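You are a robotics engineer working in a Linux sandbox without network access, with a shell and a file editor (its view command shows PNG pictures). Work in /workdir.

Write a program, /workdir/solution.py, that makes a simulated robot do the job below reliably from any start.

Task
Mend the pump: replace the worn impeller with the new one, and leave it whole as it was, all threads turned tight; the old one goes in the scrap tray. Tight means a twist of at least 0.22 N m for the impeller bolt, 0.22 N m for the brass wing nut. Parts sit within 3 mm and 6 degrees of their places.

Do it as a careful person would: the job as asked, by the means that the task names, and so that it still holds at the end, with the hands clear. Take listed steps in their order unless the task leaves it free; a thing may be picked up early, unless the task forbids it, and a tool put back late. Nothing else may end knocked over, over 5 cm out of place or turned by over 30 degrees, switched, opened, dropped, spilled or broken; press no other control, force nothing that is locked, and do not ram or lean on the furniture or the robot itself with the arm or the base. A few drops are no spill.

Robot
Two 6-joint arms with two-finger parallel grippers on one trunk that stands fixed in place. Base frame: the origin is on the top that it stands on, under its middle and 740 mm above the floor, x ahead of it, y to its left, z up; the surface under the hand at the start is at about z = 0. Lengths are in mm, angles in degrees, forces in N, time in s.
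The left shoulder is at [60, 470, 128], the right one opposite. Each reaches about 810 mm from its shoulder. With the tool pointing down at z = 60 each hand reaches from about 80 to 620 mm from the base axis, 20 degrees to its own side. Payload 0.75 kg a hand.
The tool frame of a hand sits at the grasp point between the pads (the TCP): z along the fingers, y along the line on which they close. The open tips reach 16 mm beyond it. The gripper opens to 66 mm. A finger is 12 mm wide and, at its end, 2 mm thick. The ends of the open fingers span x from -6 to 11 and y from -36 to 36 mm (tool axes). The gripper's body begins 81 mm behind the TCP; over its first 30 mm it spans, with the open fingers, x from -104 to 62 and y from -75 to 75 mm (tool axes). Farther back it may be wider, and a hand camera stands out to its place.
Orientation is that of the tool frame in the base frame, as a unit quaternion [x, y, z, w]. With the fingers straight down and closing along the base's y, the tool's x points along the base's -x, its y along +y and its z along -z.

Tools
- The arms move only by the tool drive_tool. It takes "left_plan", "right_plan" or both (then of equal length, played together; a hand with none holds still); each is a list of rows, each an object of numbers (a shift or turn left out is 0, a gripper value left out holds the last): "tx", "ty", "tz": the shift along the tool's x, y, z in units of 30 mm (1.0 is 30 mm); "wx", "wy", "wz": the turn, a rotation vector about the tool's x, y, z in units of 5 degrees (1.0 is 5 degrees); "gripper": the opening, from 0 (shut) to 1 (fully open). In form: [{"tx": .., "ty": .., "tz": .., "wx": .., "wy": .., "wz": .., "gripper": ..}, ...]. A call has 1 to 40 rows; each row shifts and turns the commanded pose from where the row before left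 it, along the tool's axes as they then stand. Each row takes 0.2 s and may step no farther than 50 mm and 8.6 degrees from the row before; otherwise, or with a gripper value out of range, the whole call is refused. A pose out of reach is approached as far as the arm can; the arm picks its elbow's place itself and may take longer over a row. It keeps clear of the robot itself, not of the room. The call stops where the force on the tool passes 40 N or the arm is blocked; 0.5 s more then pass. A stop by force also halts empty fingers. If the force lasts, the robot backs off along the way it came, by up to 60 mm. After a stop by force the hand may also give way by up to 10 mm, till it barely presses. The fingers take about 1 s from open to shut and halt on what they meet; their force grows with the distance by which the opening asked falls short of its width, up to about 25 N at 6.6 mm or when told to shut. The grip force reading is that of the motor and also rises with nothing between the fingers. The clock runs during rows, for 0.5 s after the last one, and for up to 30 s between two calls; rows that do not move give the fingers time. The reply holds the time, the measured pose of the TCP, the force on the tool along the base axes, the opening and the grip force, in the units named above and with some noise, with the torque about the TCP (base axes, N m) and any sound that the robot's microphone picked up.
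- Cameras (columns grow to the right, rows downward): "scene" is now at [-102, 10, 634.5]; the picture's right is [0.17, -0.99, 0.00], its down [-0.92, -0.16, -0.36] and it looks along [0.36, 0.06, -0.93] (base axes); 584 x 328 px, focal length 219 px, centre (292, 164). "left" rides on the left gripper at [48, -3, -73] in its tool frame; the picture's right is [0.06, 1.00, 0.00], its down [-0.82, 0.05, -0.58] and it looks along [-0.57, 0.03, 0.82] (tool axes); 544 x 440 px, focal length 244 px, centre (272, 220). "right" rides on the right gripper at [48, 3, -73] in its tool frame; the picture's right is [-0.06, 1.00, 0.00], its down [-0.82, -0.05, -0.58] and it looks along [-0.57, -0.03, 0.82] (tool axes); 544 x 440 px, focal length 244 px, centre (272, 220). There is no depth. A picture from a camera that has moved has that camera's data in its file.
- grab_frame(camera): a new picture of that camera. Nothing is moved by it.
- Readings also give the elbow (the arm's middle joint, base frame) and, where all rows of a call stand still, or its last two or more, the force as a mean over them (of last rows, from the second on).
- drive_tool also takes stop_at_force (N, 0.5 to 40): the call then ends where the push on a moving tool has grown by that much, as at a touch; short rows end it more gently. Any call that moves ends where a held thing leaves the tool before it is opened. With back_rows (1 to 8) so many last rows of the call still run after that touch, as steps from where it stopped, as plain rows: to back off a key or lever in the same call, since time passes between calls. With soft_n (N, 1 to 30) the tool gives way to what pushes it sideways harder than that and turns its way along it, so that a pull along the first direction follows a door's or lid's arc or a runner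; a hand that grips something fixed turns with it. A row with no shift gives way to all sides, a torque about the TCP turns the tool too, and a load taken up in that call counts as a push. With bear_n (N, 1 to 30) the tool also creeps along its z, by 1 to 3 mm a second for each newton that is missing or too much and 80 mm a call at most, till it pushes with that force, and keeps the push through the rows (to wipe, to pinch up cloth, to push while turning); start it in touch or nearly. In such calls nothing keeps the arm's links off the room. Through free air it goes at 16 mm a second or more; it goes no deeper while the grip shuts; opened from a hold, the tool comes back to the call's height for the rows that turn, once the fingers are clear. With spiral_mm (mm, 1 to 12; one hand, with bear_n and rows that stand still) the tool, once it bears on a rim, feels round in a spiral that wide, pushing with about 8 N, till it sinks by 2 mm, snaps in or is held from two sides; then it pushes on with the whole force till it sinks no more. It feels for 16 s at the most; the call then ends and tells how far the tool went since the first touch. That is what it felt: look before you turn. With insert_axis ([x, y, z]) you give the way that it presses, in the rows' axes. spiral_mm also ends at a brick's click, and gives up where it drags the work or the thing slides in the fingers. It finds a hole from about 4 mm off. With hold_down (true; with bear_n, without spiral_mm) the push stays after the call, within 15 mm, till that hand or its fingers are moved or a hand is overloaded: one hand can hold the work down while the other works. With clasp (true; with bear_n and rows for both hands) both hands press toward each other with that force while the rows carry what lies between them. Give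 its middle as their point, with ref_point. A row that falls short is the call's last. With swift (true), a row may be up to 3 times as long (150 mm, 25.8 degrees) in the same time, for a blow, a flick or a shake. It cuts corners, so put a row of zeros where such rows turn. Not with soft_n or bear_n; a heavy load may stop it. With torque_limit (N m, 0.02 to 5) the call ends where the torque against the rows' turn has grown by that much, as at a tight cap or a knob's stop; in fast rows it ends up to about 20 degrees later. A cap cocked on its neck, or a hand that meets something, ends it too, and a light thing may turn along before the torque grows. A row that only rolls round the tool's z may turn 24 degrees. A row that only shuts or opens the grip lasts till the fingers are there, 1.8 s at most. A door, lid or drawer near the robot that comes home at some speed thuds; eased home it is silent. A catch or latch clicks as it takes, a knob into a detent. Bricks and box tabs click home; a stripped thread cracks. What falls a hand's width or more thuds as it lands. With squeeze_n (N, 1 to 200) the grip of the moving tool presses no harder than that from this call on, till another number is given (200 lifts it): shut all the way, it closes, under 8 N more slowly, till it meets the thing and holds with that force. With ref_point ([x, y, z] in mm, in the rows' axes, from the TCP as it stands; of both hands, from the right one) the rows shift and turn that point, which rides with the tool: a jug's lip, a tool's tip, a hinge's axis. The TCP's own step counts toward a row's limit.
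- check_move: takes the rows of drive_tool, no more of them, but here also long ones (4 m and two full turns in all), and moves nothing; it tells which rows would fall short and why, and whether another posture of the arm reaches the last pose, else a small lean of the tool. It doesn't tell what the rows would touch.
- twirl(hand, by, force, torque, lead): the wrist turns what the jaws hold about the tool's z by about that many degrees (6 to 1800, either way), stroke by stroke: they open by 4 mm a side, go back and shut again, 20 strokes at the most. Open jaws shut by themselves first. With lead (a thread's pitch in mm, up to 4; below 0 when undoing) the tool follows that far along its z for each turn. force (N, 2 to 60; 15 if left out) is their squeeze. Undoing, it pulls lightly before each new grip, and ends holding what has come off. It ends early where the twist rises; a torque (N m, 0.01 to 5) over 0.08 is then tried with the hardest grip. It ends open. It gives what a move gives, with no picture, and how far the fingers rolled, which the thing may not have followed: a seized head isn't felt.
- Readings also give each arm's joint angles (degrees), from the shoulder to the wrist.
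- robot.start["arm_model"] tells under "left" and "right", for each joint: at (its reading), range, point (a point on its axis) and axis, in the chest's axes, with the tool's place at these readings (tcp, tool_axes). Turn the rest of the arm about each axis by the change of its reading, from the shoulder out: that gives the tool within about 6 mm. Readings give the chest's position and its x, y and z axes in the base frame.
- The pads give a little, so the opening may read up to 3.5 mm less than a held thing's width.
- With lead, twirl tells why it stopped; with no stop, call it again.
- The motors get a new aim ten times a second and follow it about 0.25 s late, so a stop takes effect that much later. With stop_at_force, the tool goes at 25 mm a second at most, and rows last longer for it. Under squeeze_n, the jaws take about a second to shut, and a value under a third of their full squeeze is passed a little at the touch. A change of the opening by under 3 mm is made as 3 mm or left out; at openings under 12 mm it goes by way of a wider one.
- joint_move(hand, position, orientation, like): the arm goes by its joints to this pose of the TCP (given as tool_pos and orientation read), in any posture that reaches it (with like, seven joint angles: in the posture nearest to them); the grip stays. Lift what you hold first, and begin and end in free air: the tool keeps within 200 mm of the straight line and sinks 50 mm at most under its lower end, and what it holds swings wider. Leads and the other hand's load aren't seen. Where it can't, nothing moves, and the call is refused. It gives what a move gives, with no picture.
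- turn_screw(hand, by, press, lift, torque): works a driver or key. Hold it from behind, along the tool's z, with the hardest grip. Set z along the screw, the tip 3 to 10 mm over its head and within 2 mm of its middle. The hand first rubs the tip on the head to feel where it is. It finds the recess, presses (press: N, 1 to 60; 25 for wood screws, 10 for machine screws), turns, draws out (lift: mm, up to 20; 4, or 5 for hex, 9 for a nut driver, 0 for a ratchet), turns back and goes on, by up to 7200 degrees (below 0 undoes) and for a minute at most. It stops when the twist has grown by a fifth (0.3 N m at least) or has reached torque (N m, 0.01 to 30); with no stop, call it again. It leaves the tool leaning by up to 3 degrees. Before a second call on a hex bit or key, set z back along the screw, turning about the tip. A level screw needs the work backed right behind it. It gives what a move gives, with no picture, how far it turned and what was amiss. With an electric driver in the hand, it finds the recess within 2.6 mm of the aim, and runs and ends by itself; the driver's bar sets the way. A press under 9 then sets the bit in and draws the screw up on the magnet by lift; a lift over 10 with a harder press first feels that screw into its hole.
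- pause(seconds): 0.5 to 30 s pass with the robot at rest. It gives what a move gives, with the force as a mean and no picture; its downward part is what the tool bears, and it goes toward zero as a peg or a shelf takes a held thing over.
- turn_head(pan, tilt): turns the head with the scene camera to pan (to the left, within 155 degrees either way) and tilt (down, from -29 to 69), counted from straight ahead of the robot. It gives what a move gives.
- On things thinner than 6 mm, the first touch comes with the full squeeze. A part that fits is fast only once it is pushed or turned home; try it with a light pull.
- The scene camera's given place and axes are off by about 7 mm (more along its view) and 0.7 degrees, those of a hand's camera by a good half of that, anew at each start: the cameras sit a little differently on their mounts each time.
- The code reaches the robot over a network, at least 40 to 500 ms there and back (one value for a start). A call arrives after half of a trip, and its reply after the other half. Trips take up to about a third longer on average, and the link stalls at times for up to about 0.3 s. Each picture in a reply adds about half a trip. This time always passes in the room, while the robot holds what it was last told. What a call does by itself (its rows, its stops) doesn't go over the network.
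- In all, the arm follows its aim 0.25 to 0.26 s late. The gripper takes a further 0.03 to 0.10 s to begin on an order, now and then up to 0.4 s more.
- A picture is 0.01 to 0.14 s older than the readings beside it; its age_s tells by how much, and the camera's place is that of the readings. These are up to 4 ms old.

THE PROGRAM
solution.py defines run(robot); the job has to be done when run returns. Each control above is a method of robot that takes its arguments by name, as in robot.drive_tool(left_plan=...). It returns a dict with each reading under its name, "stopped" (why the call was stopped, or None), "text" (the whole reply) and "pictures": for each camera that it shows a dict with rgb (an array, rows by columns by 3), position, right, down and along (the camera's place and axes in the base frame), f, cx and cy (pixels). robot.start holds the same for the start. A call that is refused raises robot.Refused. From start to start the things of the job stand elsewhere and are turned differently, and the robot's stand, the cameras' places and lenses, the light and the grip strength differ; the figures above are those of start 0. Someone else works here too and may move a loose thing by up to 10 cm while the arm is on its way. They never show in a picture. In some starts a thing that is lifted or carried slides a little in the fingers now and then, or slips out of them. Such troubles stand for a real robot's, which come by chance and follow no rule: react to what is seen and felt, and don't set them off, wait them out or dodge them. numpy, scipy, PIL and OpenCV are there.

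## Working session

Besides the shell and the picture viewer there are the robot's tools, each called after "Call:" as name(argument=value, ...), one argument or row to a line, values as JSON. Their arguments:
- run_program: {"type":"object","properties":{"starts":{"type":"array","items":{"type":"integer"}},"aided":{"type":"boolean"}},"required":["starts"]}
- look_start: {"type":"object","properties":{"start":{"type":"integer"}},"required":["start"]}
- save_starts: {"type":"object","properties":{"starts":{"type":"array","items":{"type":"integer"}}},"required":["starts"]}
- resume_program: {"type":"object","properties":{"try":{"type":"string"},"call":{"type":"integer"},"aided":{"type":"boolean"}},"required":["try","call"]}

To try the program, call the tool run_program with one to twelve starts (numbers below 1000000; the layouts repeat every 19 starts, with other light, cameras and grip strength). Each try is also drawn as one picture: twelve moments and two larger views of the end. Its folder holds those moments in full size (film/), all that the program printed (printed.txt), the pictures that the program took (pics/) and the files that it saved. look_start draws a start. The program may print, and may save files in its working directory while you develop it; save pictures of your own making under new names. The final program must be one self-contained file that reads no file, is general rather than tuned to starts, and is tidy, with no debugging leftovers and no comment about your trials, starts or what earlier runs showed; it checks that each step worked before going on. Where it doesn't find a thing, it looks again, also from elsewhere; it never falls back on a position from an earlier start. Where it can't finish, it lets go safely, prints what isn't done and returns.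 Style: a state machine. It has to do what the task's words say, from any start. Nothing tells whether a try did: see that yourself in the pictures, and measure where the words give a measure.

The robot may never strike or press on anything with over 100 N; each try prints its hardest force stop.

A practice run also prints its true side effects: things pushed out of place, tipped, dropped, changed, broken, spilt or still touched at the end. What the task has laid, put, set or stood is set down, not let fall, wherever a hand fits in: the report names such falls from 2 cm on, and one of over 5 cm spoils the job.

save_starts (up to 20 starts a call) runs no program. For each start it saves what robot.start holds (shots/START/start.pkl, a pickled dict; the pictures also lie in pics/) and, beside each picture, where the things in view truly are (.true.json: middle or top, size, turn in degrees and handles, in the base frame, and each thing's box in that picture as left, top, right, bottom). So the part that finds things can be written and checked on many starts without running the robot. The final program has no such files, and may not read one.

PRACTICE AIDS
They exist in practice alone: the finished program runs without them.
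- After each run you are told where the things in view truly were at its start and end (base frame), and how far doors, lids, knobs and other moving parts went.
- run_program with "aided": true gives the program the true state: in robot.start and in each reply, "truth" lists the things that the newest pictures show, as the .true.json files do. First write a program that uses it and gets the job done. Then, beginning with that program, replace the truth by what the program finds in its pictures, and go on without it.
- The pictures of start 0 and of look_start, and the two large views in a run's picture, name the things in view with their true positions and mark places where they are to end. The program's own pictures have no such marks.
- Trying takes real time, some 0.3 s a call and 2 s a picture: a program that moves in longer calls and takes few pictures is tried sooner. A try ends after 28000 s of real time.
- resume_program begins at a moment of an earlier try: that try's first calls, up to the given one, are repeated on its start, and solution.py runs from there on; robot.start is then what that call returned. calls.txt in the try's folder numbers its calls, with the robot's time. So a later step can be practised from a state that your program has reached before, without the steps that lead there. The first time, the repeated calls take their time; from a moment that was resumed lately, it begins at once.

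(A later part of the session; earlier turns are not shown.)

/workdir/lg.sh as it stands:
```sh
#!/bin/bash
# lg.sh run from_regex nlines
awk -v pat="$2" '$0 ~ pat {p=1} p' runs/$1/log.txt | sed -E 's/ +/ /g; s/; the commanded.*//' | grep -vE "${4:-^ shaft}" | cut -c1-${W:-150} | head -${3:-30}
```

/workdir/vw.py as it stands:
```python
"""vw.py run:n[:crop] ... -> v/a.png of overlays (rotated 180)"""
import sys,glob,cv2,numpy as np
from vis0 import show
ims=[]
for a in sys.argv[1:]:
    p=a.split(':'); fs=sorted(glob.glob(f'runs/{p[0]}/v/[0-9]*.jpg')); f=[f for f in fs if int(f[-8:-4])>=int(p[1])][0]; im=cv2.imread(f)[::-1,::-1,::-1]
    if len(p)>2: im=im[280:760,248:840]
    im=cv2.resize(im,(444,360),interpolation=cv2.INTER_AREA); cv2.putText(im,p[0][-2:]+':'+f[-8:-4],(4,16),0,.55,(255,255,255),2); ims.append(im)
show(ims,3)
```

Call:
run_program(
  starts=[57,58,59,61,62,65,66,68,70,72,73,74],
  aided=true,
)

```text
start 57: the program ran to its end; ended at 1829 s after 1339 calls; force stops 0; side effects: none; picture: runs/062_start57/film.png
truly, at the start (base frame, mm): new impeller middle [126.0, -70.0, 10.0], turned 87.0 degrees; pump strainer middle [140.0, 100.0, 134.0], turned -90.0 degrees; brass wing nut middle [140.0, 162.0, 154.0], turned -90.0 degrees; brass wing nut middle [140.0, 38.0, 154.0], turned -90.0 degrees; worn impeller middle [140.0, 100.0, 108.0], turned -90.0 degrees; scrap tray top [17.0, -212.0, 4.0], turned 100.0 degrees; leaflet middle [456.0, 378.0, 133.0], turned -90.0 degrees; yellow hex key middle [209.0, -136.0, 62.0], turned 0.0 degrees
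truly, at the end (base frame, mm): new impeller middle [140.0, 100.0, 108.0], turned 149.0 degrees; pump strainer middle [140.0, 100.0, 134.0], turned -90.0 degrees; brass wing nut middle [140.0, 162.0, 154.0], turned -144.0 degrees; brass wing nut middle [140.0, 38.0, 154.0], turned 129.0 degrees; worn impeller middle [20.0, -205.0, 14.0], turned -89.0 degrees; scrap tray top [17.0, -212.0, 4.0], turned 100.0 degrees; leaflet middle [456.0, 378.0, 133.0], turned -90.0 degrees; yellow hex key middle [213.0, -135.0, 62.0], turned 2.0 degrees; scrap tray middle [17.0, -212.0, 15.0], turned -80.0 degrees
The pump is mended.

start 58: the program ran to its end; ended at 1719 s after 1346 calls; force stops 0; side effects: none; picture: runs/062_start58/film.png
truly, at the start (base frame, mm): new impeller middle [122.0, -53.0, 10.0], turned -160.0 degrees; pump strainer middle [140.0, 100.0, 134.0], turned -90.0 degrees; brass wing nut middle [140.0, 162.0, 154.0], turned -90.0 degrees; brass wing nut middle [140.0, 38.0, 154.0], turned -90.0 degrees; worn impeller middle [140.0, 100.0, 108.0], turned -90.0 degrees; scrap tray top [31.0, -227.0, 4.0], turned 98.0 degrees; leaflet middle [440.0, 361.0, 133.0], turned -86.0 degrees; yellow hex key middle [209.0, -136.0, 62.0], turned 0.0 degrees
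truly, at the end (base frame, mm): new impeller middle [140.0, 100.0, 108.0], turned -151.0 degrees; pump strainer middle [140.0, 99.0, 134.0], turned -90.0 degrees; brass wing nut middle [140.0, 162.0, 154.0], turned -150.0 degrees; brass wing nut middle [140.0, 38.0, 154.0], turned 112.0 degrees; worn impeller middle [33.0, -224.0, 14.0], turned -91.0 degrees; scrap tray top [31.0, -227.0, 4.0], turned 98.0 degrees; leaflet middle [440.0, 361.0, 133.0], turned -86.0 degrees; yellow hex key middle [212.0, -138.0, 62.0], turned 0.0 degrees; scrap tray middle [31.0, -227.0, 15.0], turned -82.0 degrees
The pump is mended.

start 59: the program ran to its end; ended at 1995 s after 1416 calls; force stops 0; side effects: none; picture: runs/062_start59/film.png
truly, at the start (base frame, mm): new impeller middle [185.0, -94.0, 10.0], turned 157.0 degrees; pump strainer middle [190.0, 50.0, 134.0], turned -90.0 degrees; brass wing nut middle [190.0, 112.0, 154.0], turned -90.0 degrees; brass wing nut middle [190.0, -12.0, 154.0], turned -90.0 degrees; worn impeller middle [190.0, 50.0, 108.0], turned -90.0 degrees; scrap tray top [123.0, -233.0, 4.0], turned 93.0 degrees; yellow hex key middle [259.0, -186.0, 62.0], turned 0.0 degrees; scrap tray middle [123.0, -233.0, 15.0], turned -87.0 degrees; leaflet middle [480.0, 330.0, 133.0], turned -99.0 degrees
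truly, at the end (base frame, mm): new impeller middle [190.0, 50.0, 108.0], turned -150.0 degrees; pump strainer middle [191.0, 50.0, 134.0], turned -90.0 degrees; brass wing nut middle [190.0, 112.0, 154.0], turned -144.0 degrees; brass wing nut middle [190.0, -12.0, 154.0], turned 110.0 degrees; worn impeller middle [122.0, -228.0, 14.0], turned -105.0 degrees; scrap tray top [123.0, -232.0, 4.0], turned 93.0 degrees; yellow hex key middle [262.0, -188.0, 62.0], turned 0.0 degrees; leaflet middle [480.0, 330.0, 133.0], turned -99.0 degrees; scrap tray middle [123.0, -232.0, 15.0], turned -87.0 degrees
The pump is mended.

start 61: the program ran to its end; ended at 2042 s after 1414 calls; force stops 0; side effects: none; picture: runs/062_start61/film.png
truly, at the start (base frame, mm): new impeller middle [-2.0, -249.0, 10.0], turned 113.0 degrees; pump strainer middle [190.0, 50.0, 134.0], turned -90.0 degrees; brass wing nut middle [190.0, 112.0, 154.0], turned -90.0 degrees; brass wing nut middle [190.0, -12.0, 154.0], turned -90.0 degrees; worn impeller middle [190.0, 50.0, 108.0], turned -90.0 degrees; scrap tray top [176.0, -297.0, 4.0], turned 122.0 degrees; yellow hex key middle [259.0, -186.0, 62.0], turned 0.0 degrees; leaflet middle [445.0, 312.0, 133.0], turned -105.0 degrees; scrap tray middle [176.0, -297.0, 15.0], turned -58.0 degrees
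truly, at the end (base frame, mm): new impeller middle [190.0, 50.0, 108.0], turned 97.0 degrees; pump strainer middle [190.0, 50.0, 134.0], turned -89.0 degrees; brass wing nut middle [190.0, 112.0, 154.0], turned -147.0 degrees; brass wing nut middle [190.0, -12.0, 154.0], turned 108.0 degrees; worn impeller middle [187.0, -292.0, 14.0], turned -166.0 degrees; scrap tray top [176.0, -297.0, 4.0], turned 122.0 degrees; yellow hex key middle [261.0, -187.0, 62.0], turned -2.0 degrees; leaflet middle [445.0, 312.0, 133.0], turned -105.0 degrees; scrap tray middle [176.0, -297.0, 15.0], turned -58.0 degrees
The pump is mended.

start 62: the program ran to its end; ended at 2118 s after 1709 calls; force stops 1, the hardest at 40 N; side effects: none; picture: runs/062_start62/film.png
truly, at the start (base frame, mm): new impeller middle [134.0, -127.0, 10.0], turned -117.0 degrees; pump strainer middle [190.0, 50.0, 134.0], turned -90.0 degrees; brass wing nut middle [190.0, 112.0, 154.0], turned -90.0 degrees; brass wing nut middle [190.0, -12.0, 154.0], turned -90.0 degrees; worn impeller middle [190.0, 50.0, 108.0], turned -90.0 degrees; scrap tray top [79.0, -277.0, 4.0], turned 99.0 degrees; yellow hex key middle [259.0, -186.0, 62.0], turned 0.0 degrees; leaflet middle [459.0, 280.0, 133.0], turned -81.0 degrees; scrap tray middle [79.0, -277.0, 15.0], turned -81.0 degrees
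truly, at the end (base frame, mm): new impeller middle [190.0, 50.0, 108.0], turned -30.0 degrees; pump strainer middle [190.0, 50.0, 134.0], turned -90.0 degrees; brass wing nut middle [190.0, 112.0, 154.0], turned -142.0 degrees; brass wing nut middle [190.0, -12.0, 154.0], turned 112.0 degrees; worn impeller middle [79.0, -274.0, 14.0], turned -57.0 degrees; scrap tray top [79.0, -277.0, 4.0], turned 99.0 degrees; yellow hex key middle [261.0, -187.0, 62.0], turned 1.0 degrees; leaflet middle [459.0, 280.0, 133.0], turned -81.0 degrees; scrap tray middle [79.0, -277.0, 15.0], turned -81.0 degrees
loosen_bolt: the key has missed the socket
loosen_bolt: the key has missed the socket
loosen_bolt: stopped in row 1 (right hand): the force on the tool passed its limit at 40 N (the readings are from after the stop) (hand on the other arm); the commanded pose is now the measured one
loosen_bolt: the key has missed the socket
The pump is mended.

start 65: the program ran to its end; ended at 839 s after 481 calls; force stops 10, the hardest at 63 N; side effects: pump strainer is still touched; picture: runs/062_start65/film.png
truly, at the start (base frame, mm): new impeller middle [145.0, -41.0, 10.0], turned -141.0 degrees; pump strainer middle [140.0, 100.0, 134.0], turned -90.0 degrees; brass wing nut middle [140.0, 162.0, 154.0], turned -90.0 degrees; brass wing nut middle [140.0, 38.0, 154.0], turned -90.0 degrees; worn impeller middle [140.0, 100.0, 108.0], turned -90.0 degrees; scrap tray top [84.0, -267.0, 4.0], turned 91.0 degrees; leaflet middle [382.0, 430.0, 133.0], turned -100.0 degrees; yellow hex key middle [209.0, -136.0, 62.0], turned 0.0 degrees; scrap tray middle [84.0, -267.0, 15.0], turned -89.0 degrees
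truly, at the end (base frame, mm): new impeller middle [145.0, -41.0, 10.0], turned -141.0 degrees; pump strainer middle [233.0, 447.0, 290.0], turned 12.0 degrees; impeller bolt middle [140.0, 100.0, 120.0], turned -90.0 degrees; brass wing nut middle [183.0, 312.0, 12.0], turned 88.0 degrees; brass wing nut middle [273.0, -289.0, 12.0], turned 16.0 degrees; worn impeller middle [140.0, 100.0, 108.0], turned -90.0 degrees; scrap tray top [84.0, -267.0, 4.0], turned 91.0 degrees; leaflet middle [382.0, 430.0, 133.0], turned -100.0 degrees; yellow hex key middle [209.0, -136.0, 62.0], turned 0.0 degrees; scrap tray middle [84.0, -267.0, 15.0], turned -89.0 degrees
park_strainer: stopped in row 16 (left hand): the force on the tool passed its limit at 58 N (the readings are from after the stop); the commanded pose is now the measured one
park_strainer: stopped in row 23 (left hand): the force on the tool passed its limit at 49 N (the readings are from after the stop); the commanded pose is now the measured one
park_strainer: stopped in row 23 (left hand): the force on the tool passed its limit at 51 N (the readings are from after the stop); the commanded pose is now the measured one
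park_strainer: stopped in row 23 (left hand): the force on the tool passed its limit at 55 N (the readings are from after the stop); the commanded pose is now the measured one
park_strainer: stopped in row 23 (left hand): the force on the tool passed its limit at 50 N (the readings are from after the stop); the commanded pose is now the measured one
park_strainer: stopped in row 23 (left hand): the force on the tool passed its limit at 55 N (the readings are from after the stop); the commanded pose is now the measured one
park_strainer: stopped in row 23 (left hand): the force on the tool passed its limit at 63 N (the readings are from after the stop); the commanded pose is now the measured one
Not done: open the pump, scrap the worn impeller, seat the new impeller, tighten the impeller bolt, seat the strainer, tighten the left wing nut, tighten the right wing nut

start 66: the program ran to its end; ended at 1669 s after 1314 calls; force stops 0; side effects: none; picture: runs/062_start66/film.png
truly, at the start (base frame, mm): new impeller middle [122.0, -126.0, 10.0], turned 54.0 degrees; pump strainer middle [190.0, 50.0, 134.0], turned -90.0 degrees; brass wing nut middle [190.0, 112.0, 154.0], turned -90.0 degrees; brass wing nut middle [190.0, -12.0, 154.0], turned -90.0 degrees; worn impeller middle [190.0, 50.0, 108.0], turned -90.0 degrees; scrap tray top [214.0, -297.0, 4.0], turned 88.0 degrees; yellow hex key middle [259.0, -186.0, 62.0], turned 0.0 degrees; leaflet middle [459.0, 231.0, 133.0], turned -97.0 degrees; scrap tray middle [214.0, -297.0, 15.0], turned -92.0 degrees
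truly, at the end (base frame, mm): new impeller middle [190.0, 50.0, 108.0], turned 89.0 degrees; pump strainer middle [191.0, 51.0, 134.0], turned -90.0 degrees; brass wing nut middle [190.0, 112.0, 154.0], turned -149.0 degrees; brass wing nut middle [190.0, -12.0, 154.0], turned 116.0 degrees; worn impeller middle [219.0, -297.0, 14.0], turned -137.0 degrees; scrap tray top [214.0, -297.0, 4.0], turned 88.0 degrees; yellow hex key middle [261.0, -188.0, 62.0], turned -2.0 degrees; scrap tray middle [214.0, -297.0, 15.0], turned -92.0 degrees; leaflet middle [459.0, 231.0, 133.0], turned -97.0 degrees
The pump is mended.

start 68: the program ran to its end; ended at 1941 s after 1443 calls; force stops 0; side effects: none; picture: runs/062_start68/film.png
truly, at the start (base frame, mm): new impeller middle [96.0, -108.0, 10.0], turned 118.0 degrees; pump strainer middle [190.0, 50.0, 134.0], turned -90.0 degrees; brass wing nut middle [190.0, 112.0, 154.0], turned -90.0 degrees; brass wing nut middle [190.0, -12.0, 154.0], turned -90.0 degrees; worn impeller middle [190.0, 50.0, 108.0], turned -90.0 degrees; scrap tray top [55.0, -256.0, 4.0], turned 82.0 degrees; yellow hex key middle [259.0, -186.0, 62.0], turned 0.0 degrees; leaflet middle [380.0, 390.0, 133.0], turned -98.0 degrees; scrap tray middle [55.0, -256.0, 15.0], turned -98.0 degrees
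truly, at the end (base frame, mm): new impeller middle [190.0, 50.0, 108.0], turned 150.0 degrees; pump strainer middle [190.0, 50.0, 134.0], turned -89.0 degrees; brass wing nut middle [190.0, 112.0, 154.0], turned -163.0 degrees; brass wing nut middle [190.0, -12.0, 154.0], turned 114.0 degrees; worn impeller middle [52.0, -257.0, 14.0], turned -61.0 degrees; scrap tray top [55.0, -256.0, 4.0], turned 82.0 degrees; leaflet middle [380.0, 390.0, 133.0], turned -98.0 degrees; yellow hex key middle [259.0, -188.0, 62.0], turned 1.0 degrees; scrap tray middle [55.0, -256.0, 15.0], turned -98.0 degrees
The pump is mended.

start 70: the program ran to its end; ended at 2684 s after 1819 calls; force stops 0; side effects: none; picture: runs/062_start70/film.png
truly, at the start (base frame, mm): new impeller middle [125.0, -81.0, 10.0], turned 170.0 degrees; pump strainer middle [190.0, 100.0, 134.0], turned -90.0 degrees; brass wing nut middle [190.0, 162.0, 154.0], turned -90.0 degrees; brass wing nut middle [190.0, 38.0, 154.0], turned -90.0 degrees; worn impeller middle [190.0, 100.0, 108.0], turned -90.0 degrees; scrap tray top [158.0, -238.0, 4.0], turned 73.0 degrees; leaflet middle [493.0, 228.0, 133.0], turned -88.0 degrees; yellow hex key middle [259.0, -136.0, 62.0], turned 0.0 degrees; scrap tray middle [158.0, -238.0, 15.0], turned -107.0 degrees
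truly, at the end (base frame, mm): new impeller middle [190.0, 100.0, 108.0], turned -150.0 degrees; pump strainer middle [190.0, 99.0, 134.0], turned -91.0 degrees; brass wing nut middle [190.0, 162.0, 154.0], turned -143.0 degrees; brass wing nut middle [357.0, -299.0, 12.0], turned 18.0 degrees; worn impeller middle [154.0, -233.0, 14.0], turned -118.0 degrees; scrap tray top [158.0, -238.0, 4.0], turned 73.0 degrees; yellow hex key middle [260.0, -138.0, 62.0], turned 2.0 degrees; scrap tray middle [158.0, -238.0, 15.0], turned -107.0 degrees; leaflet middle [493.0, 228.0, 133.0], turned -88.0 degrees
return_key: the key has come down beside its hole
start_nut: the right wing nut has missed its thread
start_nut: the right wing nut stops 4 mm above its place
start_nut: the right wing nut has missed its thread
start_nut: the right wing nut has missed its thread
start_nut: the right wing nut has missed its thread
start_nut: the right wing nut has missed its thread
start_nut: the right wing nut has missed its thread
Not done: tighten the right wing nut

start 72: the program ran to its end; ended at 1733 s after 1082 calls; force stops 0; side effects: none; picture: runs/062_start72/film.png
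truly, at the start (base frame, mm): new impeller middle [48.0, -120.0, 10.0], turned -85.0 degrees; pump strainer middle [190.0, 0.0, 134.0], turned -90.0 degrees; brass wing nut middle [190.0, 62.0, 154.0], turned -90.0 degrees; brass wing nut middle [190.0, -62.0, 154.0], turned -90.0 degrees; worn impeller middle [190.0, 0.0, 108.0], turned -90.0 degrees; scrap tray top [44.0, -265.0, 4.0], turned 95.0 degrees; yellow hex key middle [259.0, -236.0, 62.0], turned 0.0 degrees; scrap tray middle [44.0, -265.0, 15.0], turned -85.0 degrees
truly, at the end (base frame, mm): new impeller middle [190.0, 0.0, 108.0], turned -91.0 degrees; pump strainer middle [238.0, 216.0, 26.0], turned -90.0 degrees; impeller bolt middle [190.0, 0.0, 120.0], turned -24.0 degrees; brass wing nut middle [76.0, 199.0, 12.0], turned 75.0 degrees; brass wing nut middle [273.0, -426.0, 12.0], turned -16.0 degrees; worn impeller middle [49.0, -261.0, 14.0], turned -136.0 degrees; scrap tray top [44.0, -265.0, 4.0], turned 95.0 degrees; yellow hex key middle [223.0, -321.0, 8.0], turned -102.0 degrees; scrap tray middle [44.0, -265.0, 15.0], turned -85.0 degrees
tighten_bolt: stopped in row 4 (right hand): the held thing left the tool; the commanded pose is now the measured one
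take_key: the hex key is not where it was expected
take_key: the hex key is not where it was expected
take_key: the hex key is not where it was expected
take_key: the hex key is not where it was expected
take_key: the hex key is not where it was expected
take_key: the hex key is not where it was expected
Not done: tighten the impeller bolt, seat the strainer, tighten the left wing nut, tighten the right wing nut

start 73: the program ran to its end; ended at 2217 s after 1464 calls; force stops 0; side effects: none; picture: runs/062_start73/film.png
truly, at the start (base frame, mm): new impeller middle [19.0, -138.0, 10.0], turned -83.0 degrees; pump strainer middle [190.0, 0.0, 134.0], turned -90.0 degrees; brass wing nut middle [190.0, 62.0, 154.0], turned -90.0 degrees; brass wing nut middle [190.0, -62.0, 154.0], turned -90.0 degrees; worn impeller middle [190.0, 0.0, 108.0], turned -90.0 degrees; scrap tray top [80.0, -278.0, 4.0], turned 98.0 degrees; yellow hex key middle [259.0, -236.0, 62.0], turned 0.0 degrees; leaflet middle [387.0, 335.0, 133.0], turned -89.0 degrees; scrap tray middle [80.0, -278.0, 15.0], turned -82.0 degrees
truly, at the end (base frame, mm): new impeller middle [190.0, 0.0, 108.0], turned -91.0 degrees; pump strainer middle [190.0, -1.0, 134.0], turned -91.0 degrees; brass wing nut middle [190.0, 62.0, 154.0], turned -157.0 degrees; brass wing nut middle [190.0, -62.0, 154.0], turned 116.0 degrees; worn impeller middle [72.0, -273.0, 14.0], turned -54.0 degrees; scrap tray top [80.0, -278.0, 4.0], turned 98.0 degrees; leaflet middle [387.0, 335.0, 133.0], turned -89.0 degrees; yellow hex key middle [263.0, -235.0, 62.0], turned 2.0 degrees; scrap tray middle [80.0, -278.0, 15.0], turned -82.0 degrees
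seat_strainer: the strainer is not where it was expected
The pump is mended.

start 74: the program ran to its end; ended at 1676 s after 1331 calls; force stops 0; side effects: none; picture: runs/062_start74/film.png
truly, at the start (base frame, mm): new impeller middle [113.0, -120.0, 10.0], turned 138.0 degrees; pump strainer middle [190.0, 50.0, 134.0], turned -90.0 degrees; brass wing nut middle [190.0, 112.0, 154.0], turned -90.0 degrees; brass wing nut middle [190.0, -12.0, 154.0], turned -90.0 degrees; worn impeller middle [190.0, 50.0, 108.0], turned -90.0 degrees; scrap tray top [171.0, -314.0, 4.0], turned 59.0 degrees; yellow hex key middle [259.0, -186.0, 62.0], turned 0.0 degrees; scrap tray middle [171.0, -314.0, 15.0], turned -121.0 degrees; leaflet middle [483.0, 307.0, 133.0], turned -86.0 degrees
truly, at the end (base frame, mm): new impeller middle [190.0, 50.0, 108.0], turned 150.0 degrees; pump strainer middle [190.0, 50.0, 134.0], turned -89.0 degrees; brass wing nut middle [190.0, 112.0, 154.0], turned -150.0 degrees; brass wing nut middle [190.0, -12.0, 154.0], turned 112.0 degrees; worn impeller middle [174.0, -312.0, 14.0], turned -45.0 degrees; scrap tray top [171.0, -314.0, 4.0], turned 59.0 degrees; yellow hex key middle [261.0, -187.0, 62.0], turned -2.0 degrees; scrap tray middle [171.0, -314.0, 15.0], turned -121.0 degrees; leaflet middle [483.0, 307.0, 133.0], turned -86.0 degrees
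The pump is mended.
```

```bash
cd /workdir; ./lg.sh 062_start65 "parking" 3; ./lg.sh 062_start65 "== park_strainer" 10; grep -n "== park_strainer" runs/062_start65/log.txt | head -2; awk '$3>12' runs/062_start65/trace.txt | tail -22 | head -4 | cut -c1-170; ls runs/062_start65/film | tr '\n' ' '
```

```text
parking [ 16. 272. 0.] [172. 304. 0.] [ 272. -300. 0.]
== calibrate_cameras call 6 t 8.8
mount left [-7.16 6.29 6.15 0.08 0.02 0.04] 1.0 [5.24 0.15 0.18]
== park_strainer call 324 t 562.5
 best -0.7 -90
 STOP stopped in row 16 (left hand): the force on the tool passed its limit at 58 N (the readings are from after the stop)
TROUBLE Trouble('stopped in row 16 (left hand): the force on the tool passed its limit at 58 N (the readings are from after the stop)
== park_strainer call 325 t 566.7
 glide 13 9.0 9.1 [[0.2, -1.0, 0.3, -0.7, -0.0], [0.2, 0.3, -0.0, 0.3, 0.0], [-11.3, -8.6, -5.9, -1.9, 0.2]]
 best -0.7 -90
 STOP stopped in row 23 (left hand): the force on the tool passed its limit at 49 N (the readings are from after the stop)
TROUBLE Trouble('stopped in row 23 (left hand): the force on the tool passed its limit at 49 N (the readings are from after the stop)
== park_strainer call 340 t 593.3
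100:== park_strainer call 324 t 562.5
104:== park_strainer call 325 t 566.7
291 r 16 ask -117.0 -115.0 261.7 p 228.3 -454.4 322.9 F 1.3 1.3 -8.7 M 0.10 -0.24 0.06 o 51.5 0.0 q 5.5 -31.8 0.0 100.7 -0.2 112.0 9.4 
293 l 22 ask -278.0 -186.0 -126.5 p 133.2 90.4 203.2 F -0.3 2.4 2.4 M 0.22 0.18 0.04 o 65.5 0.0 q 79.8 3.9 0.0 90.0 -1.4 84.0 -8.2 
325 l 16 ask -108.5 188.0 -126.3 p 11.7 265.5 94.9 F 3.3 -1.0 -7.2 M -0.47 0.22 -0.09 o 30.8 28.5 q 104.6 -27.3 0.0 142.7 -1.6 57.7 16.6 
338 l 22 ask 18.1 263.5 192.5 p 243.5 446.6 317.3 F -6.6 -0.1 -9.9 M -0.03 -0.29 0.04 o 30.8 28.1 q 7.5 -31.3 0.0 101.5 -0.2 107.6 9.2 
00_0s.png 01_35s.png 02_62s.png 03_97s.png 04_136s.png 05_194s.png 06_308s.png 07_424s.png 08_556s.png 09_653s.png 10_747s.png 11_839s.png 
```

View /workdir/runs/062_start65/film.png

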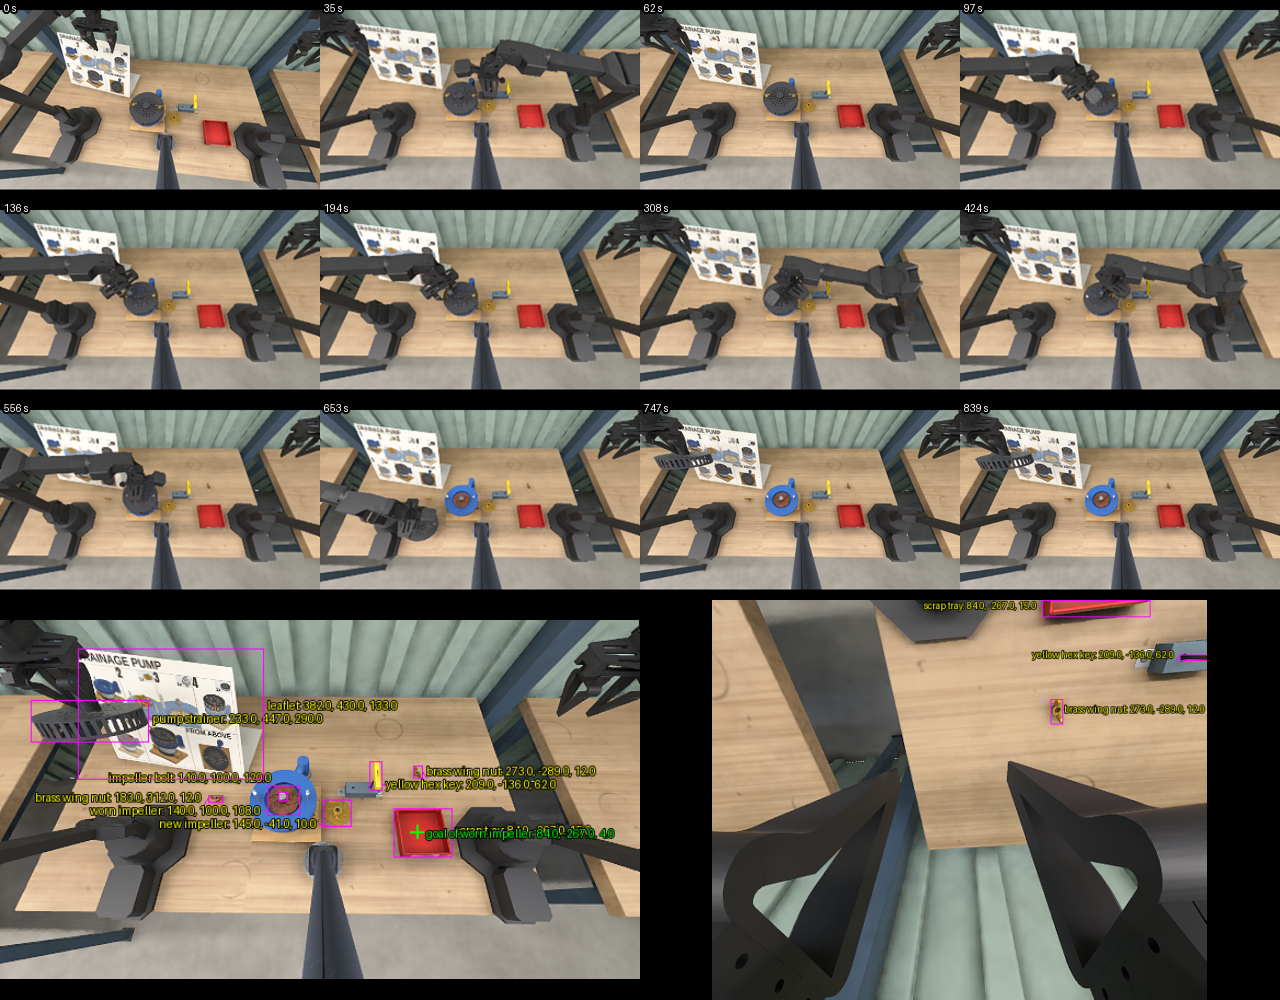

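```bash
cd /workdir && python3 -c "
import cv2
im=cv2.imread('runs/062_start65/film/09_653s.png'); print(im.shape)
h,w=im.shape[:2]; cv2.imwrite('v/a.png',cv2.resize(im[h//4:,:w*6//10],None,fx=2,fy=2,interpolation=cv2.INTER_CUBIC))"; grep -E "^(325|340|355) " runs/062_start65/trace.txt | cut -c1-170; grep -h "^parking" runs/06[2]_*/log.txt runs/058_*/log.txt | awk 'NR%2==0' | sed -E 's/ +/ /g' | cut -c9-40 | tr '\n' ';'
```

```text
(400, 640, 3)
325 l 16 ask -108.5 188.0 -126.3 p 11.7 265.5 94.9 F 3.3 -1.0 -7.2 M -0.47 0.22 -0.09 o 30.8 28.5 q 104.6 -27.3 0.0 142.7 -1.6 57.7 16.6 
340 l 23 ask -251.4 46.1 -249.1 p 12.4 269.6 94.7 F 1.6 -0.7 -0.6 M -0.09 0.14 -0.07 o 31.3 28.7 q 105.0 -26.7 0.0 142.1 -1.9 59.8 17.0 
355 l 23 ask -250.5 47.5 -245.5 p 12.2 276.2 95.4 F 0.8 -3.9 0.3 M 0.06 0.02 -0.14 o 31.3 28.4 q 105.0 -27.7 0.0 142.7 -1.3 61.0 16.5 
[236. 352. 0.] [ 16. 284. 0.] [ ;[236. 352. 0.] [ 16. 284. 0.] [ ;[152. 268. 0.] [280. 356. 0.] [ ;[140. 268. 0.] [256. 368. 0.] [ ;[176. 272. 0.] [ 44. 212. 0.] [ ;[ 16. 284. 0.] [172. 316. 0.] [ ;[ 16. 284. 0.] [172. 316. 0.] [ ;[140. 280. 0.] [276. 356. 0.] [ ;[164. 260. 0.] [ 36. 192. 0.] [ ;[236. 336. 0.] [ 40. 264. 0.] [ ;[232. 336. 0.] [ 40. 268. 0.] [ ;[240. 220. 0.] [ 80. 204. 0.] [ ;[156. 220. 0.] [ 32. 152. 0.] [ ;[140. 268. 0.] [272. 352. 0.] [ ;[232. 344. 0.] [ 16. 272. 0.] [ ;[232. 352. 0.] [ 16. 280. 0.] [ ;[152. 268. 0.] [284. 352. 0.] [ ;[144. 264. 0.] [296. 296. 0.] [ ;[236. 268. 0.] [ 68. 232. 0.] [ ;[ 16. 272. 0.] [160. 308. 0.] [ ;[156. 272. 0.] [ 28. 200. 0.] [ ;[156. 268. 0.] [ 32. 192. 0.] [ ;[152. 272. 0.] [ 24. 196. 0.] [ ;[232. 328. 0.] [ 44. 264. 0.] [ ;[152. 220. 0.] [292. 288. 0.] [ ;[144. 268. 0.] [ 20. 188. 0.] [ ;
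```

View /workdir/v/a.png

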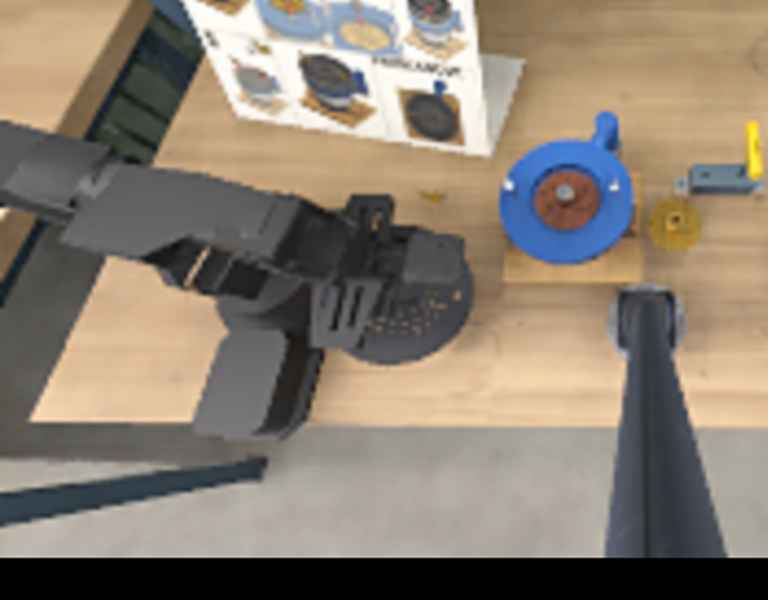

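```bash
cd /workdir && awk '/^== start_nut/{n++} n>=2' runs/062_start70/log.txt | sed -E 's/ +/ /g' | grep -v "STOP" | cut -c1-140 | head -48; echo; grep -A12 "== start_nut" runs/062_start57/log.txt | sed -E 's/ +/ /g' | cut -c1-140 | tail -14 | head -12
```

```text
== start_nut call 1477 t 2217.8
 best -1.4 2
 see right wing nut [ 357.77 -296.23 4.56] 2 0.1 d [-0.14 0.85 -0.89] 1.34
 see right wing nut [ 358.54 -297.06 4.25] 1 0.1 d [ 0.78 -0.83 -0.31] 1.36
 glide 13 5.5 5.5 [[-0.1, -0.5, -0.5, -0.3, -0.5], [-0.3, -0.3, -0.1, -0.1, -0.1], [4.0, 3.8, 2.3, 0.9, 0.4]]
 see right wing nut [ 358.18 -296.83 4.08] 2 0.1 d [-0.37 0.23 -0.17] 1.37
 glide 11 7.1 8.7 [[-1.0, -0.3, -0.5, 0.0, -0.3], [-0.9, -0.9, -0.9, -1.1, -0.4], [-9.3, -7.7, -6.1, -3.6, -0.2]]
 see strainer [196.65 98.15 143.23] 91 1.5 d [ 0.71 -0.68 1.12] 2.25
 see right wing nut [189.09 45.26 183.2 ] 131 3.9 d [-0.06 0.15 -0.92] 1.28
 stud [ 1.69 -0.56 -0. ] 0.85 0.31
 glide 28 8.05 13.0 [[3.0, 3.0, 2.9, 2.9, 3.0], [0.2, 0.2, 0.2, 0.2, 0.2], [0.7, 0.6, 0.5, 0.5, 0.6]]
 glide 4 9.75 10.1 [[0.0, -0.7, -0.6, 0.0], [0.0, -0.1, 0.2, 0.0], [-12.0, -12.2, -5.9, 0.6]]
TROUBLE Trouble('the right wing nut has missed its thread')
== start_nut call 1540 t 2296.4
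 glide 12 11.5 12.2 [[-0.5, -0.9, -0.7, -1.1, -0.4], [-0.0, -0.2, -0.9, -0.8, -0.8], [-8.9, -6.9, -1.4, -1.0, 3.8]]
 see strainer [196.72 99.15 142.26] 90 0.6 d [0.78 0.32 0.15] 2.33
 see right wing nut [183.91 44.9 168.58] -142 2.8 d [ 0.02 -0.02 -0.41] 1.22
 stud [ 1.22 -1.05 0. ] 0.82 0.46
 glide 21 8.6 12.2 [[1.2, 1.4, 1.5, 2.4, 2.4], [0.4, 0.3, 0.2, -0.1, -0.2], [4.0, 4.0, 4.0, 4.1, 4.1]]
TROUBLE Trouble('the right wing nut stops 4 mm above its place')
== start_nut call 1576 t 2345.1
 glide 8 10.9 11.2 [[-0.3, -0.9, -1.0, -1.7, -2.5], [-0.1, -0.3, -0.1, -0.3, -0.4], [-12.9, -12.3, -6.5, -3.5, 0.5]]
 see strainer [197.09 98.86 143.4 ] 91 1.2 d [1.15 0.03 1.29] 2.41
 see right wing nut [184.36 52.63 185.55] -153 0.3 d [-0.09 -0.07 -0.19] 1.2
 stud [ 1.36 -0.36 -0. ] 1.0 0.37
 glide 21 8.2 11.5 [[6.7, 6.6, 6.5, 6.4, 6.4], [0.5, 0.6, 0.6, 0.6, 0.6], [1.3, 1.3, 1.4, 1.5, 1.3]]
 glide 4 9.55 9.8 [[0.0, -0.6, -1.1, -0.7], [0.0, 0.2, 0.0, 0.1], [-12.0, -11.8, -3.7, 3.0]]
TROUBLE Trouble('the right wing nut has missed its thread')
== start_nut call 1612 t 2398.5
 glide 11 11.5 10.1 [[-0.9, -0.0, -0.3, -0.6, 0.4], [-0.0, -0.1, -0.2, -0.1, 0.1], [-10.0, -6.9, -6.5, -1.9, 1.1]]
 see strainer [196.84 98.95 143.3 ] 91 1.1 d [0.91 0.12 1.19] 2.4
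 see right wing nut [182.22 52.4 178.88] -104 5.9 d [-0.07 -0.05 -0.92] 1.15
 stud [ 1.32 -0.33 0. ] 0.82 0.36
 glide 24 8.7 14.3 [[5.6, 5.6, 5.6, 5.8, 5.9], [0.7, 0.6, 0.6, 0.5, -0.0], [3.5, 3.4, 3.4, 3.4, 3.1]]
 glide 4 10.15 10.7 [[0.0, -0.1, -1.1, -0.2], [0.0, -0.0, -0.1, -0.1], [-12.0, -12.0, -7.3, 1.2]]
TROUBLE Trouble('the right wing nut has missed its thread')
== start_nut call 1654 t 2455.5
 glide 11 11.6 11.4 [[-2.7, -3.2, -3.6, -3.0, -2.8], [-0.0, -0.1, 0.3, -0.1, -0.1], [-11.7, -8.3, -6.5, -2.4, 1.0]]
 see strainer [197.17 99.56 143.4 ] 91 1.1 d [1.24 0.73 1.29] 2.44
 see right wing nut [177.61 54.39 183.75] -137 2.0 d [-0.09 -0.09 -0.78] 1.19
 stud [ 1.14 -0.21 0. ] 1.0 0.38
 glide 22 8.35 13.3 [[4.7, 4.8, 4.9, 4.9, 4.8], [-0.1, 0.7, 0.8, 0.9, 0.8], [2.3, 2.5, 2.6, 2.4, 2.4]]
 glide 4 10.4 11.0 [[0.0, -1.2, -1.0, -1.5], [0.0, 0.4, 0.1, -0.3], [-12.0, -8.7, -1.4, 0.1]]
TROUBLE Trouble('the right wing nut has missed its thread')
== start_nut call 1694 t 2510.0
 glide 10 12.15 12.4 [[-2.3, -3.7, -2.2, -2.5, -2.7], [0.0, 0.1, 0.1, 0.1, 0.1], [-12.7, -11.7, -5.4, -2.1, 0.4]]
 see strainer [197.02 98.93 143.43] 91 1.1 d [1.08 0.1 1.32] 2.41
 see right wing nut [181.52 53.3 178.72] -178 3.3 d [-0.04 -0.13 0.98] 1.11

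--
== start_nut call 1205 t 1630.0
 best -1.05 29
 see right wing nut [ 206.61 -290.35 -1.83] 29 0.0 d [-0.27 0.2 -0.76] 1.33
 see right wing nut [ 206.65 -290.07 -1.92] 29 0.0 d [ 0.04 0.27 -0.08] 1.36
 glide 14 6.4 18.9 [[0.7, 1.0, 0.0, 0.0, 0.1], [-0.0, -0.2, 0.1, 0.1, 0.2], [3.2, 1.8, 0.9, 0.8, 0.7]]
 see right wing nut [ 205.95 -290.85 -1.24] 29 0.0 d [-0.7 -0.78 0.67] 1.35
 glide 10 9.9 10.4 [[-4.9, -4.0, -2.7, -1.0, -0.6], [-0.2, -0.3, -0.2, -0.1, -0.1], [-11.8, -9.6, -7.4, -3.7, -0.4]]
 see strainer [138.38 99.54 143.09] 91 0.9 d [ 0.57 -0.39 0.89] 1.94
 see right wing nut [128.25 46.6 179.72] 141 2.5 d [ 0. 0.2 -0.34] 1.29
 stud [-0.37 -0.49 0. ] 0.88 0.39
 glide 22 7.0 10.1 [[-0.4, -0.4, -0.4, -0.4, -0.4], [0.9, 1.0, 0.9, 0.9, 1.0], [-0.7, -0.7, -0.7, -0.7, -0.7]]
```

```bash
cd /workdir && awk '$1>=1506 && $1<=1556' runs/062_start70/trace.txt | awk '{print $1,$3,"a",$5,$6,$7,"p",$9,$10,$11,"F",$13,$14,$15,"Mz",$19,"o",$21,"q",$25,$27,$29,$30}' | awk 'NR<8 || NR%2==0 || $2>1'; python3 vw.py 062_start70:1507 062_start70:1555 062_start70:1587 062_start70:1625 2>&1 | tail -1; ls runs/062_start70/v | awk '$1>"1500"' | head -8 | tr '\n' ' '
```

```text
1506 1 a -0.2 0.6 3.0 p 351.3 -297.1 33.2 F -1.9 -2.2 -8.7 Mz 0.00 o 14.8 q 10.8 115.9 58.0 27.9
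1507 32 a -272.3 -11.9 160.2 p 184.0 40.4 195.0 F -5.1 -18.0 -5.0 Mz -0.01 o 14.8 q 45.3 25.8 112.8 -59.3
1509 1 a 9.7 -12.4 9.3 p 194.2 34.4 185.8 F 8.6 29.5 8.7 Mz -0.02 o 14.8 q 42.1 33.6 108.3 -60.7
1510 1 a 0.2 0.8 -3.0 p 194.4 33.5 183.0 F 7.9 30.6 9.2 Mz -0.06 o 14.8 q 41.5 35.3 107.2 -60.8
1511 1 a -0.0 0.9 -3.0 p 194.8 33.9 181.5 F 5.1 18.3 3.6 Mz -0.05 o 14.8 q 41.4 35.7 106.9 -60.8
1512 1 a -0.7 -1.3 -2.6 p 194.4 32.4 177.7 F 8.3 31.0 8.3 Mz -0.03 o 14.8 q 40.3 38.4 105.3 -60.8
1513 1 a -0.1 1.0 -1.4 p 194.3 32.2 177.4 F 5.3 20.6 4.4 Mz -0.01 o 14.8 q 40.2 38.6 105.1 -60.8
1514 1 a -0.5 -0.6 -1.2 p 193.7 32.4 174.7 F 8.9 29.7 8.5 Mz -0.02 o 14.8 q 40.1 39.3 104.6 -60.8
1516 1 a -0.1 -0.5 -1.0 p 193.7 32.6 172.4 F 9.0 29.9 8.1 Mz -0.02 o 14.8 q 40.0 40.0 104.0 -60.8
1518 1 a -0.1 -0.5 -1.0 p 193.5 32.8 171.3 F 8.4 28.8 8.6 Mz -0.02 o 14.8 q 39.9 40.3 103.7 -60.8
1520 1 a 0.0 -0.6 -1.0 p 193.6 33.2 171.6 F 3.3 16.3 3.8 Mz -0.02 o 14.8 q 39.9 40.4 103.5 -60.8
1522 1 a 0.3 0.9 -1.0 p 193.8 33.5 168.6 F 6.9 26.5 8.0 Mz -0.03 o 14.8 q 39.8 41.0 102.9 -60.8
1524 1 a -0.0 -0.6 -1.0 p 193.8 33.5 168.8 F 5.4 17.4 5.1 Mz 0.01 o 14.8 q 39.8 41.1 102.9 -60.8
1526 1 a 0.2 0.9 -1.0 p 193.9 33.6 165.2 F 2.0 4.6 -3.4 Mz -0.04 o 14.8 q 39.7 41.9 102.2 -60.8
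1528 1 a 0.2 0.9 -1.0 p 194.0 33.7 165.1 F 1.1 3.5 -2.2 Mz -0.03 o 14.8 q 39.4 42.4 101.7 -60.8
1530 1 a -0.1 -0.5 -1.0 p 194.0 33.9 165.0 F 8.1 27.5 10.4 Mz -0.03 o 14.8 q 39.0 43.1 101.0 -60.8
1532 1 a -0.1 -0.5 -1.0 p 193.9 33.7 165.2 F 4.6 15.7 4.4 Mz -0.01 o 14.8 q 39.0 43.3 100.9 -60.8
1534 1 a 0.3 0.9 -1.1 p 193.8 33.5 165.0 F 2.5 11.1 4.8 Mz -0.03 o 14.8 q 38.6 43.9 100.4 -60.8
1536 1 a -0.1 -0.5 -1.0 p 193.8 33.5 165.0 F 6.6 24.4 13.0 Mz 0.01 o 14.8 q 38.2 44.7 99.7 -60.8
1537 10 a 0.0 0.0 0.0 p 193.6 32.3 165.1 F 2.8 8.9 3.9 Mz 0.05 o 14.8 q 37.8 45.3 99.5 119.1
1538 1 a 0.2 0.1 3.0 p 193.5 31.7 164.9 F -3.2 -13.0 -7.5 Mz 0.00 o 14.8 q 37.8 45.3 99.7 119.3
1540 1 a 0.3 0.4 3.0 p 193.6 32.2 177.6 F -6.3 -25.4 -10.1 Mz 0.01 o 14.8 q 37.8 42.8 101.4 119.3
1541 4 a -5.4 1.8 0.3 p 229.8 455.3 320.3 F 7.7 -0.6 8.0 Mz -0.05 o 52.0 q -32.5 101.7 110.6 7.4
1542 1 a 0.1 0.1 3.0 p 193.6 32.1 181.8 F -7.6 -26.1 -11.1 Mz 0.10 o 14.8 q 38.0 41.8 102.2 119.3
1544 1 a 0.3 0.6 3.0 p 193.7 31.4 187.0 F -7.2 -26.8 -10.8 Mz 0.04 o 14.8 q 38.0 40.7 103.3 119.3
1546 1 a 0.4 1.0 2.9 p 193.6 31.8 193.5 F -7.1 -27.1 -11.7 Mz 0.00 o 14.8 q 38.8 38.0 105.2 119.3
1548 1 a 0.2 0.7 3.0 p 193.8 32.0 199.0 F -6.7 -26.1 -11.6 Mz 0.00 o 14.8 q 39.5 35.7 106.9 119.3
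1550 1 a 0.1 0.7 3.0 p 194.6 31.6 206.4 F -8.8 -27.7 -12.3 Mz -0.01 o 14.8 q 40.2 32.9 108.9 119.3
1552 1 a -0.2 0.8 3.0 p 194.7 31.9 211.6 F -6.7 -27.6 -12.2 Mz 0.02 o 14.8 q 41.3 29.9 110.8 119.4
1553 18 a 117.7 -451.8 82.6 p 217.8 -450.0 315.6 F 0.9 1.3 -8.1 Mz -0.09 o 14.8 q -33.0 103.0 112.8 3.8
1554 30 a -335.0 205.4 -122.5 p 179.3 40.2 181.2 F -6.1 -28.2 -10.0 Mz 0.02 o 14.8 q 44.1 30.8 110.0 -58.9
1508.jpg 1555.jpg 1587.jpg 1626.jpg 1668.jpg 1707.jpg 1748.jpg 1790.jpg 
```

```bash
cd /workdir && python3 -c "
import cv2,numpy as np
ims=[cv2.imread(f'runs/062_start70/v/{n}.jpg')[250:750,300:800] for n in (1508,1555,1587)]
cv2.imwrite('v/a.png',np.hstack(ims))"; for r in 052_start13 054_start32 055_start32; do [ -d runs/$r ] && echo $r && grep -c TROUBLE runs/$r/log.txt && tail -1 runs/$r/printed.txt; done; ls -d runs/*start13 runs/*start32
```

```text
052_start13
1
loosen_bolt: the key cannot be swung far enough
054_start32
3
return_key: the hex key is not where it was expected
055_start32
5
tighten_bolt: a place is out of the right arm's reach
runs/051_start13
runs/052_start13
runs/054_start32
runs/055_start32
```

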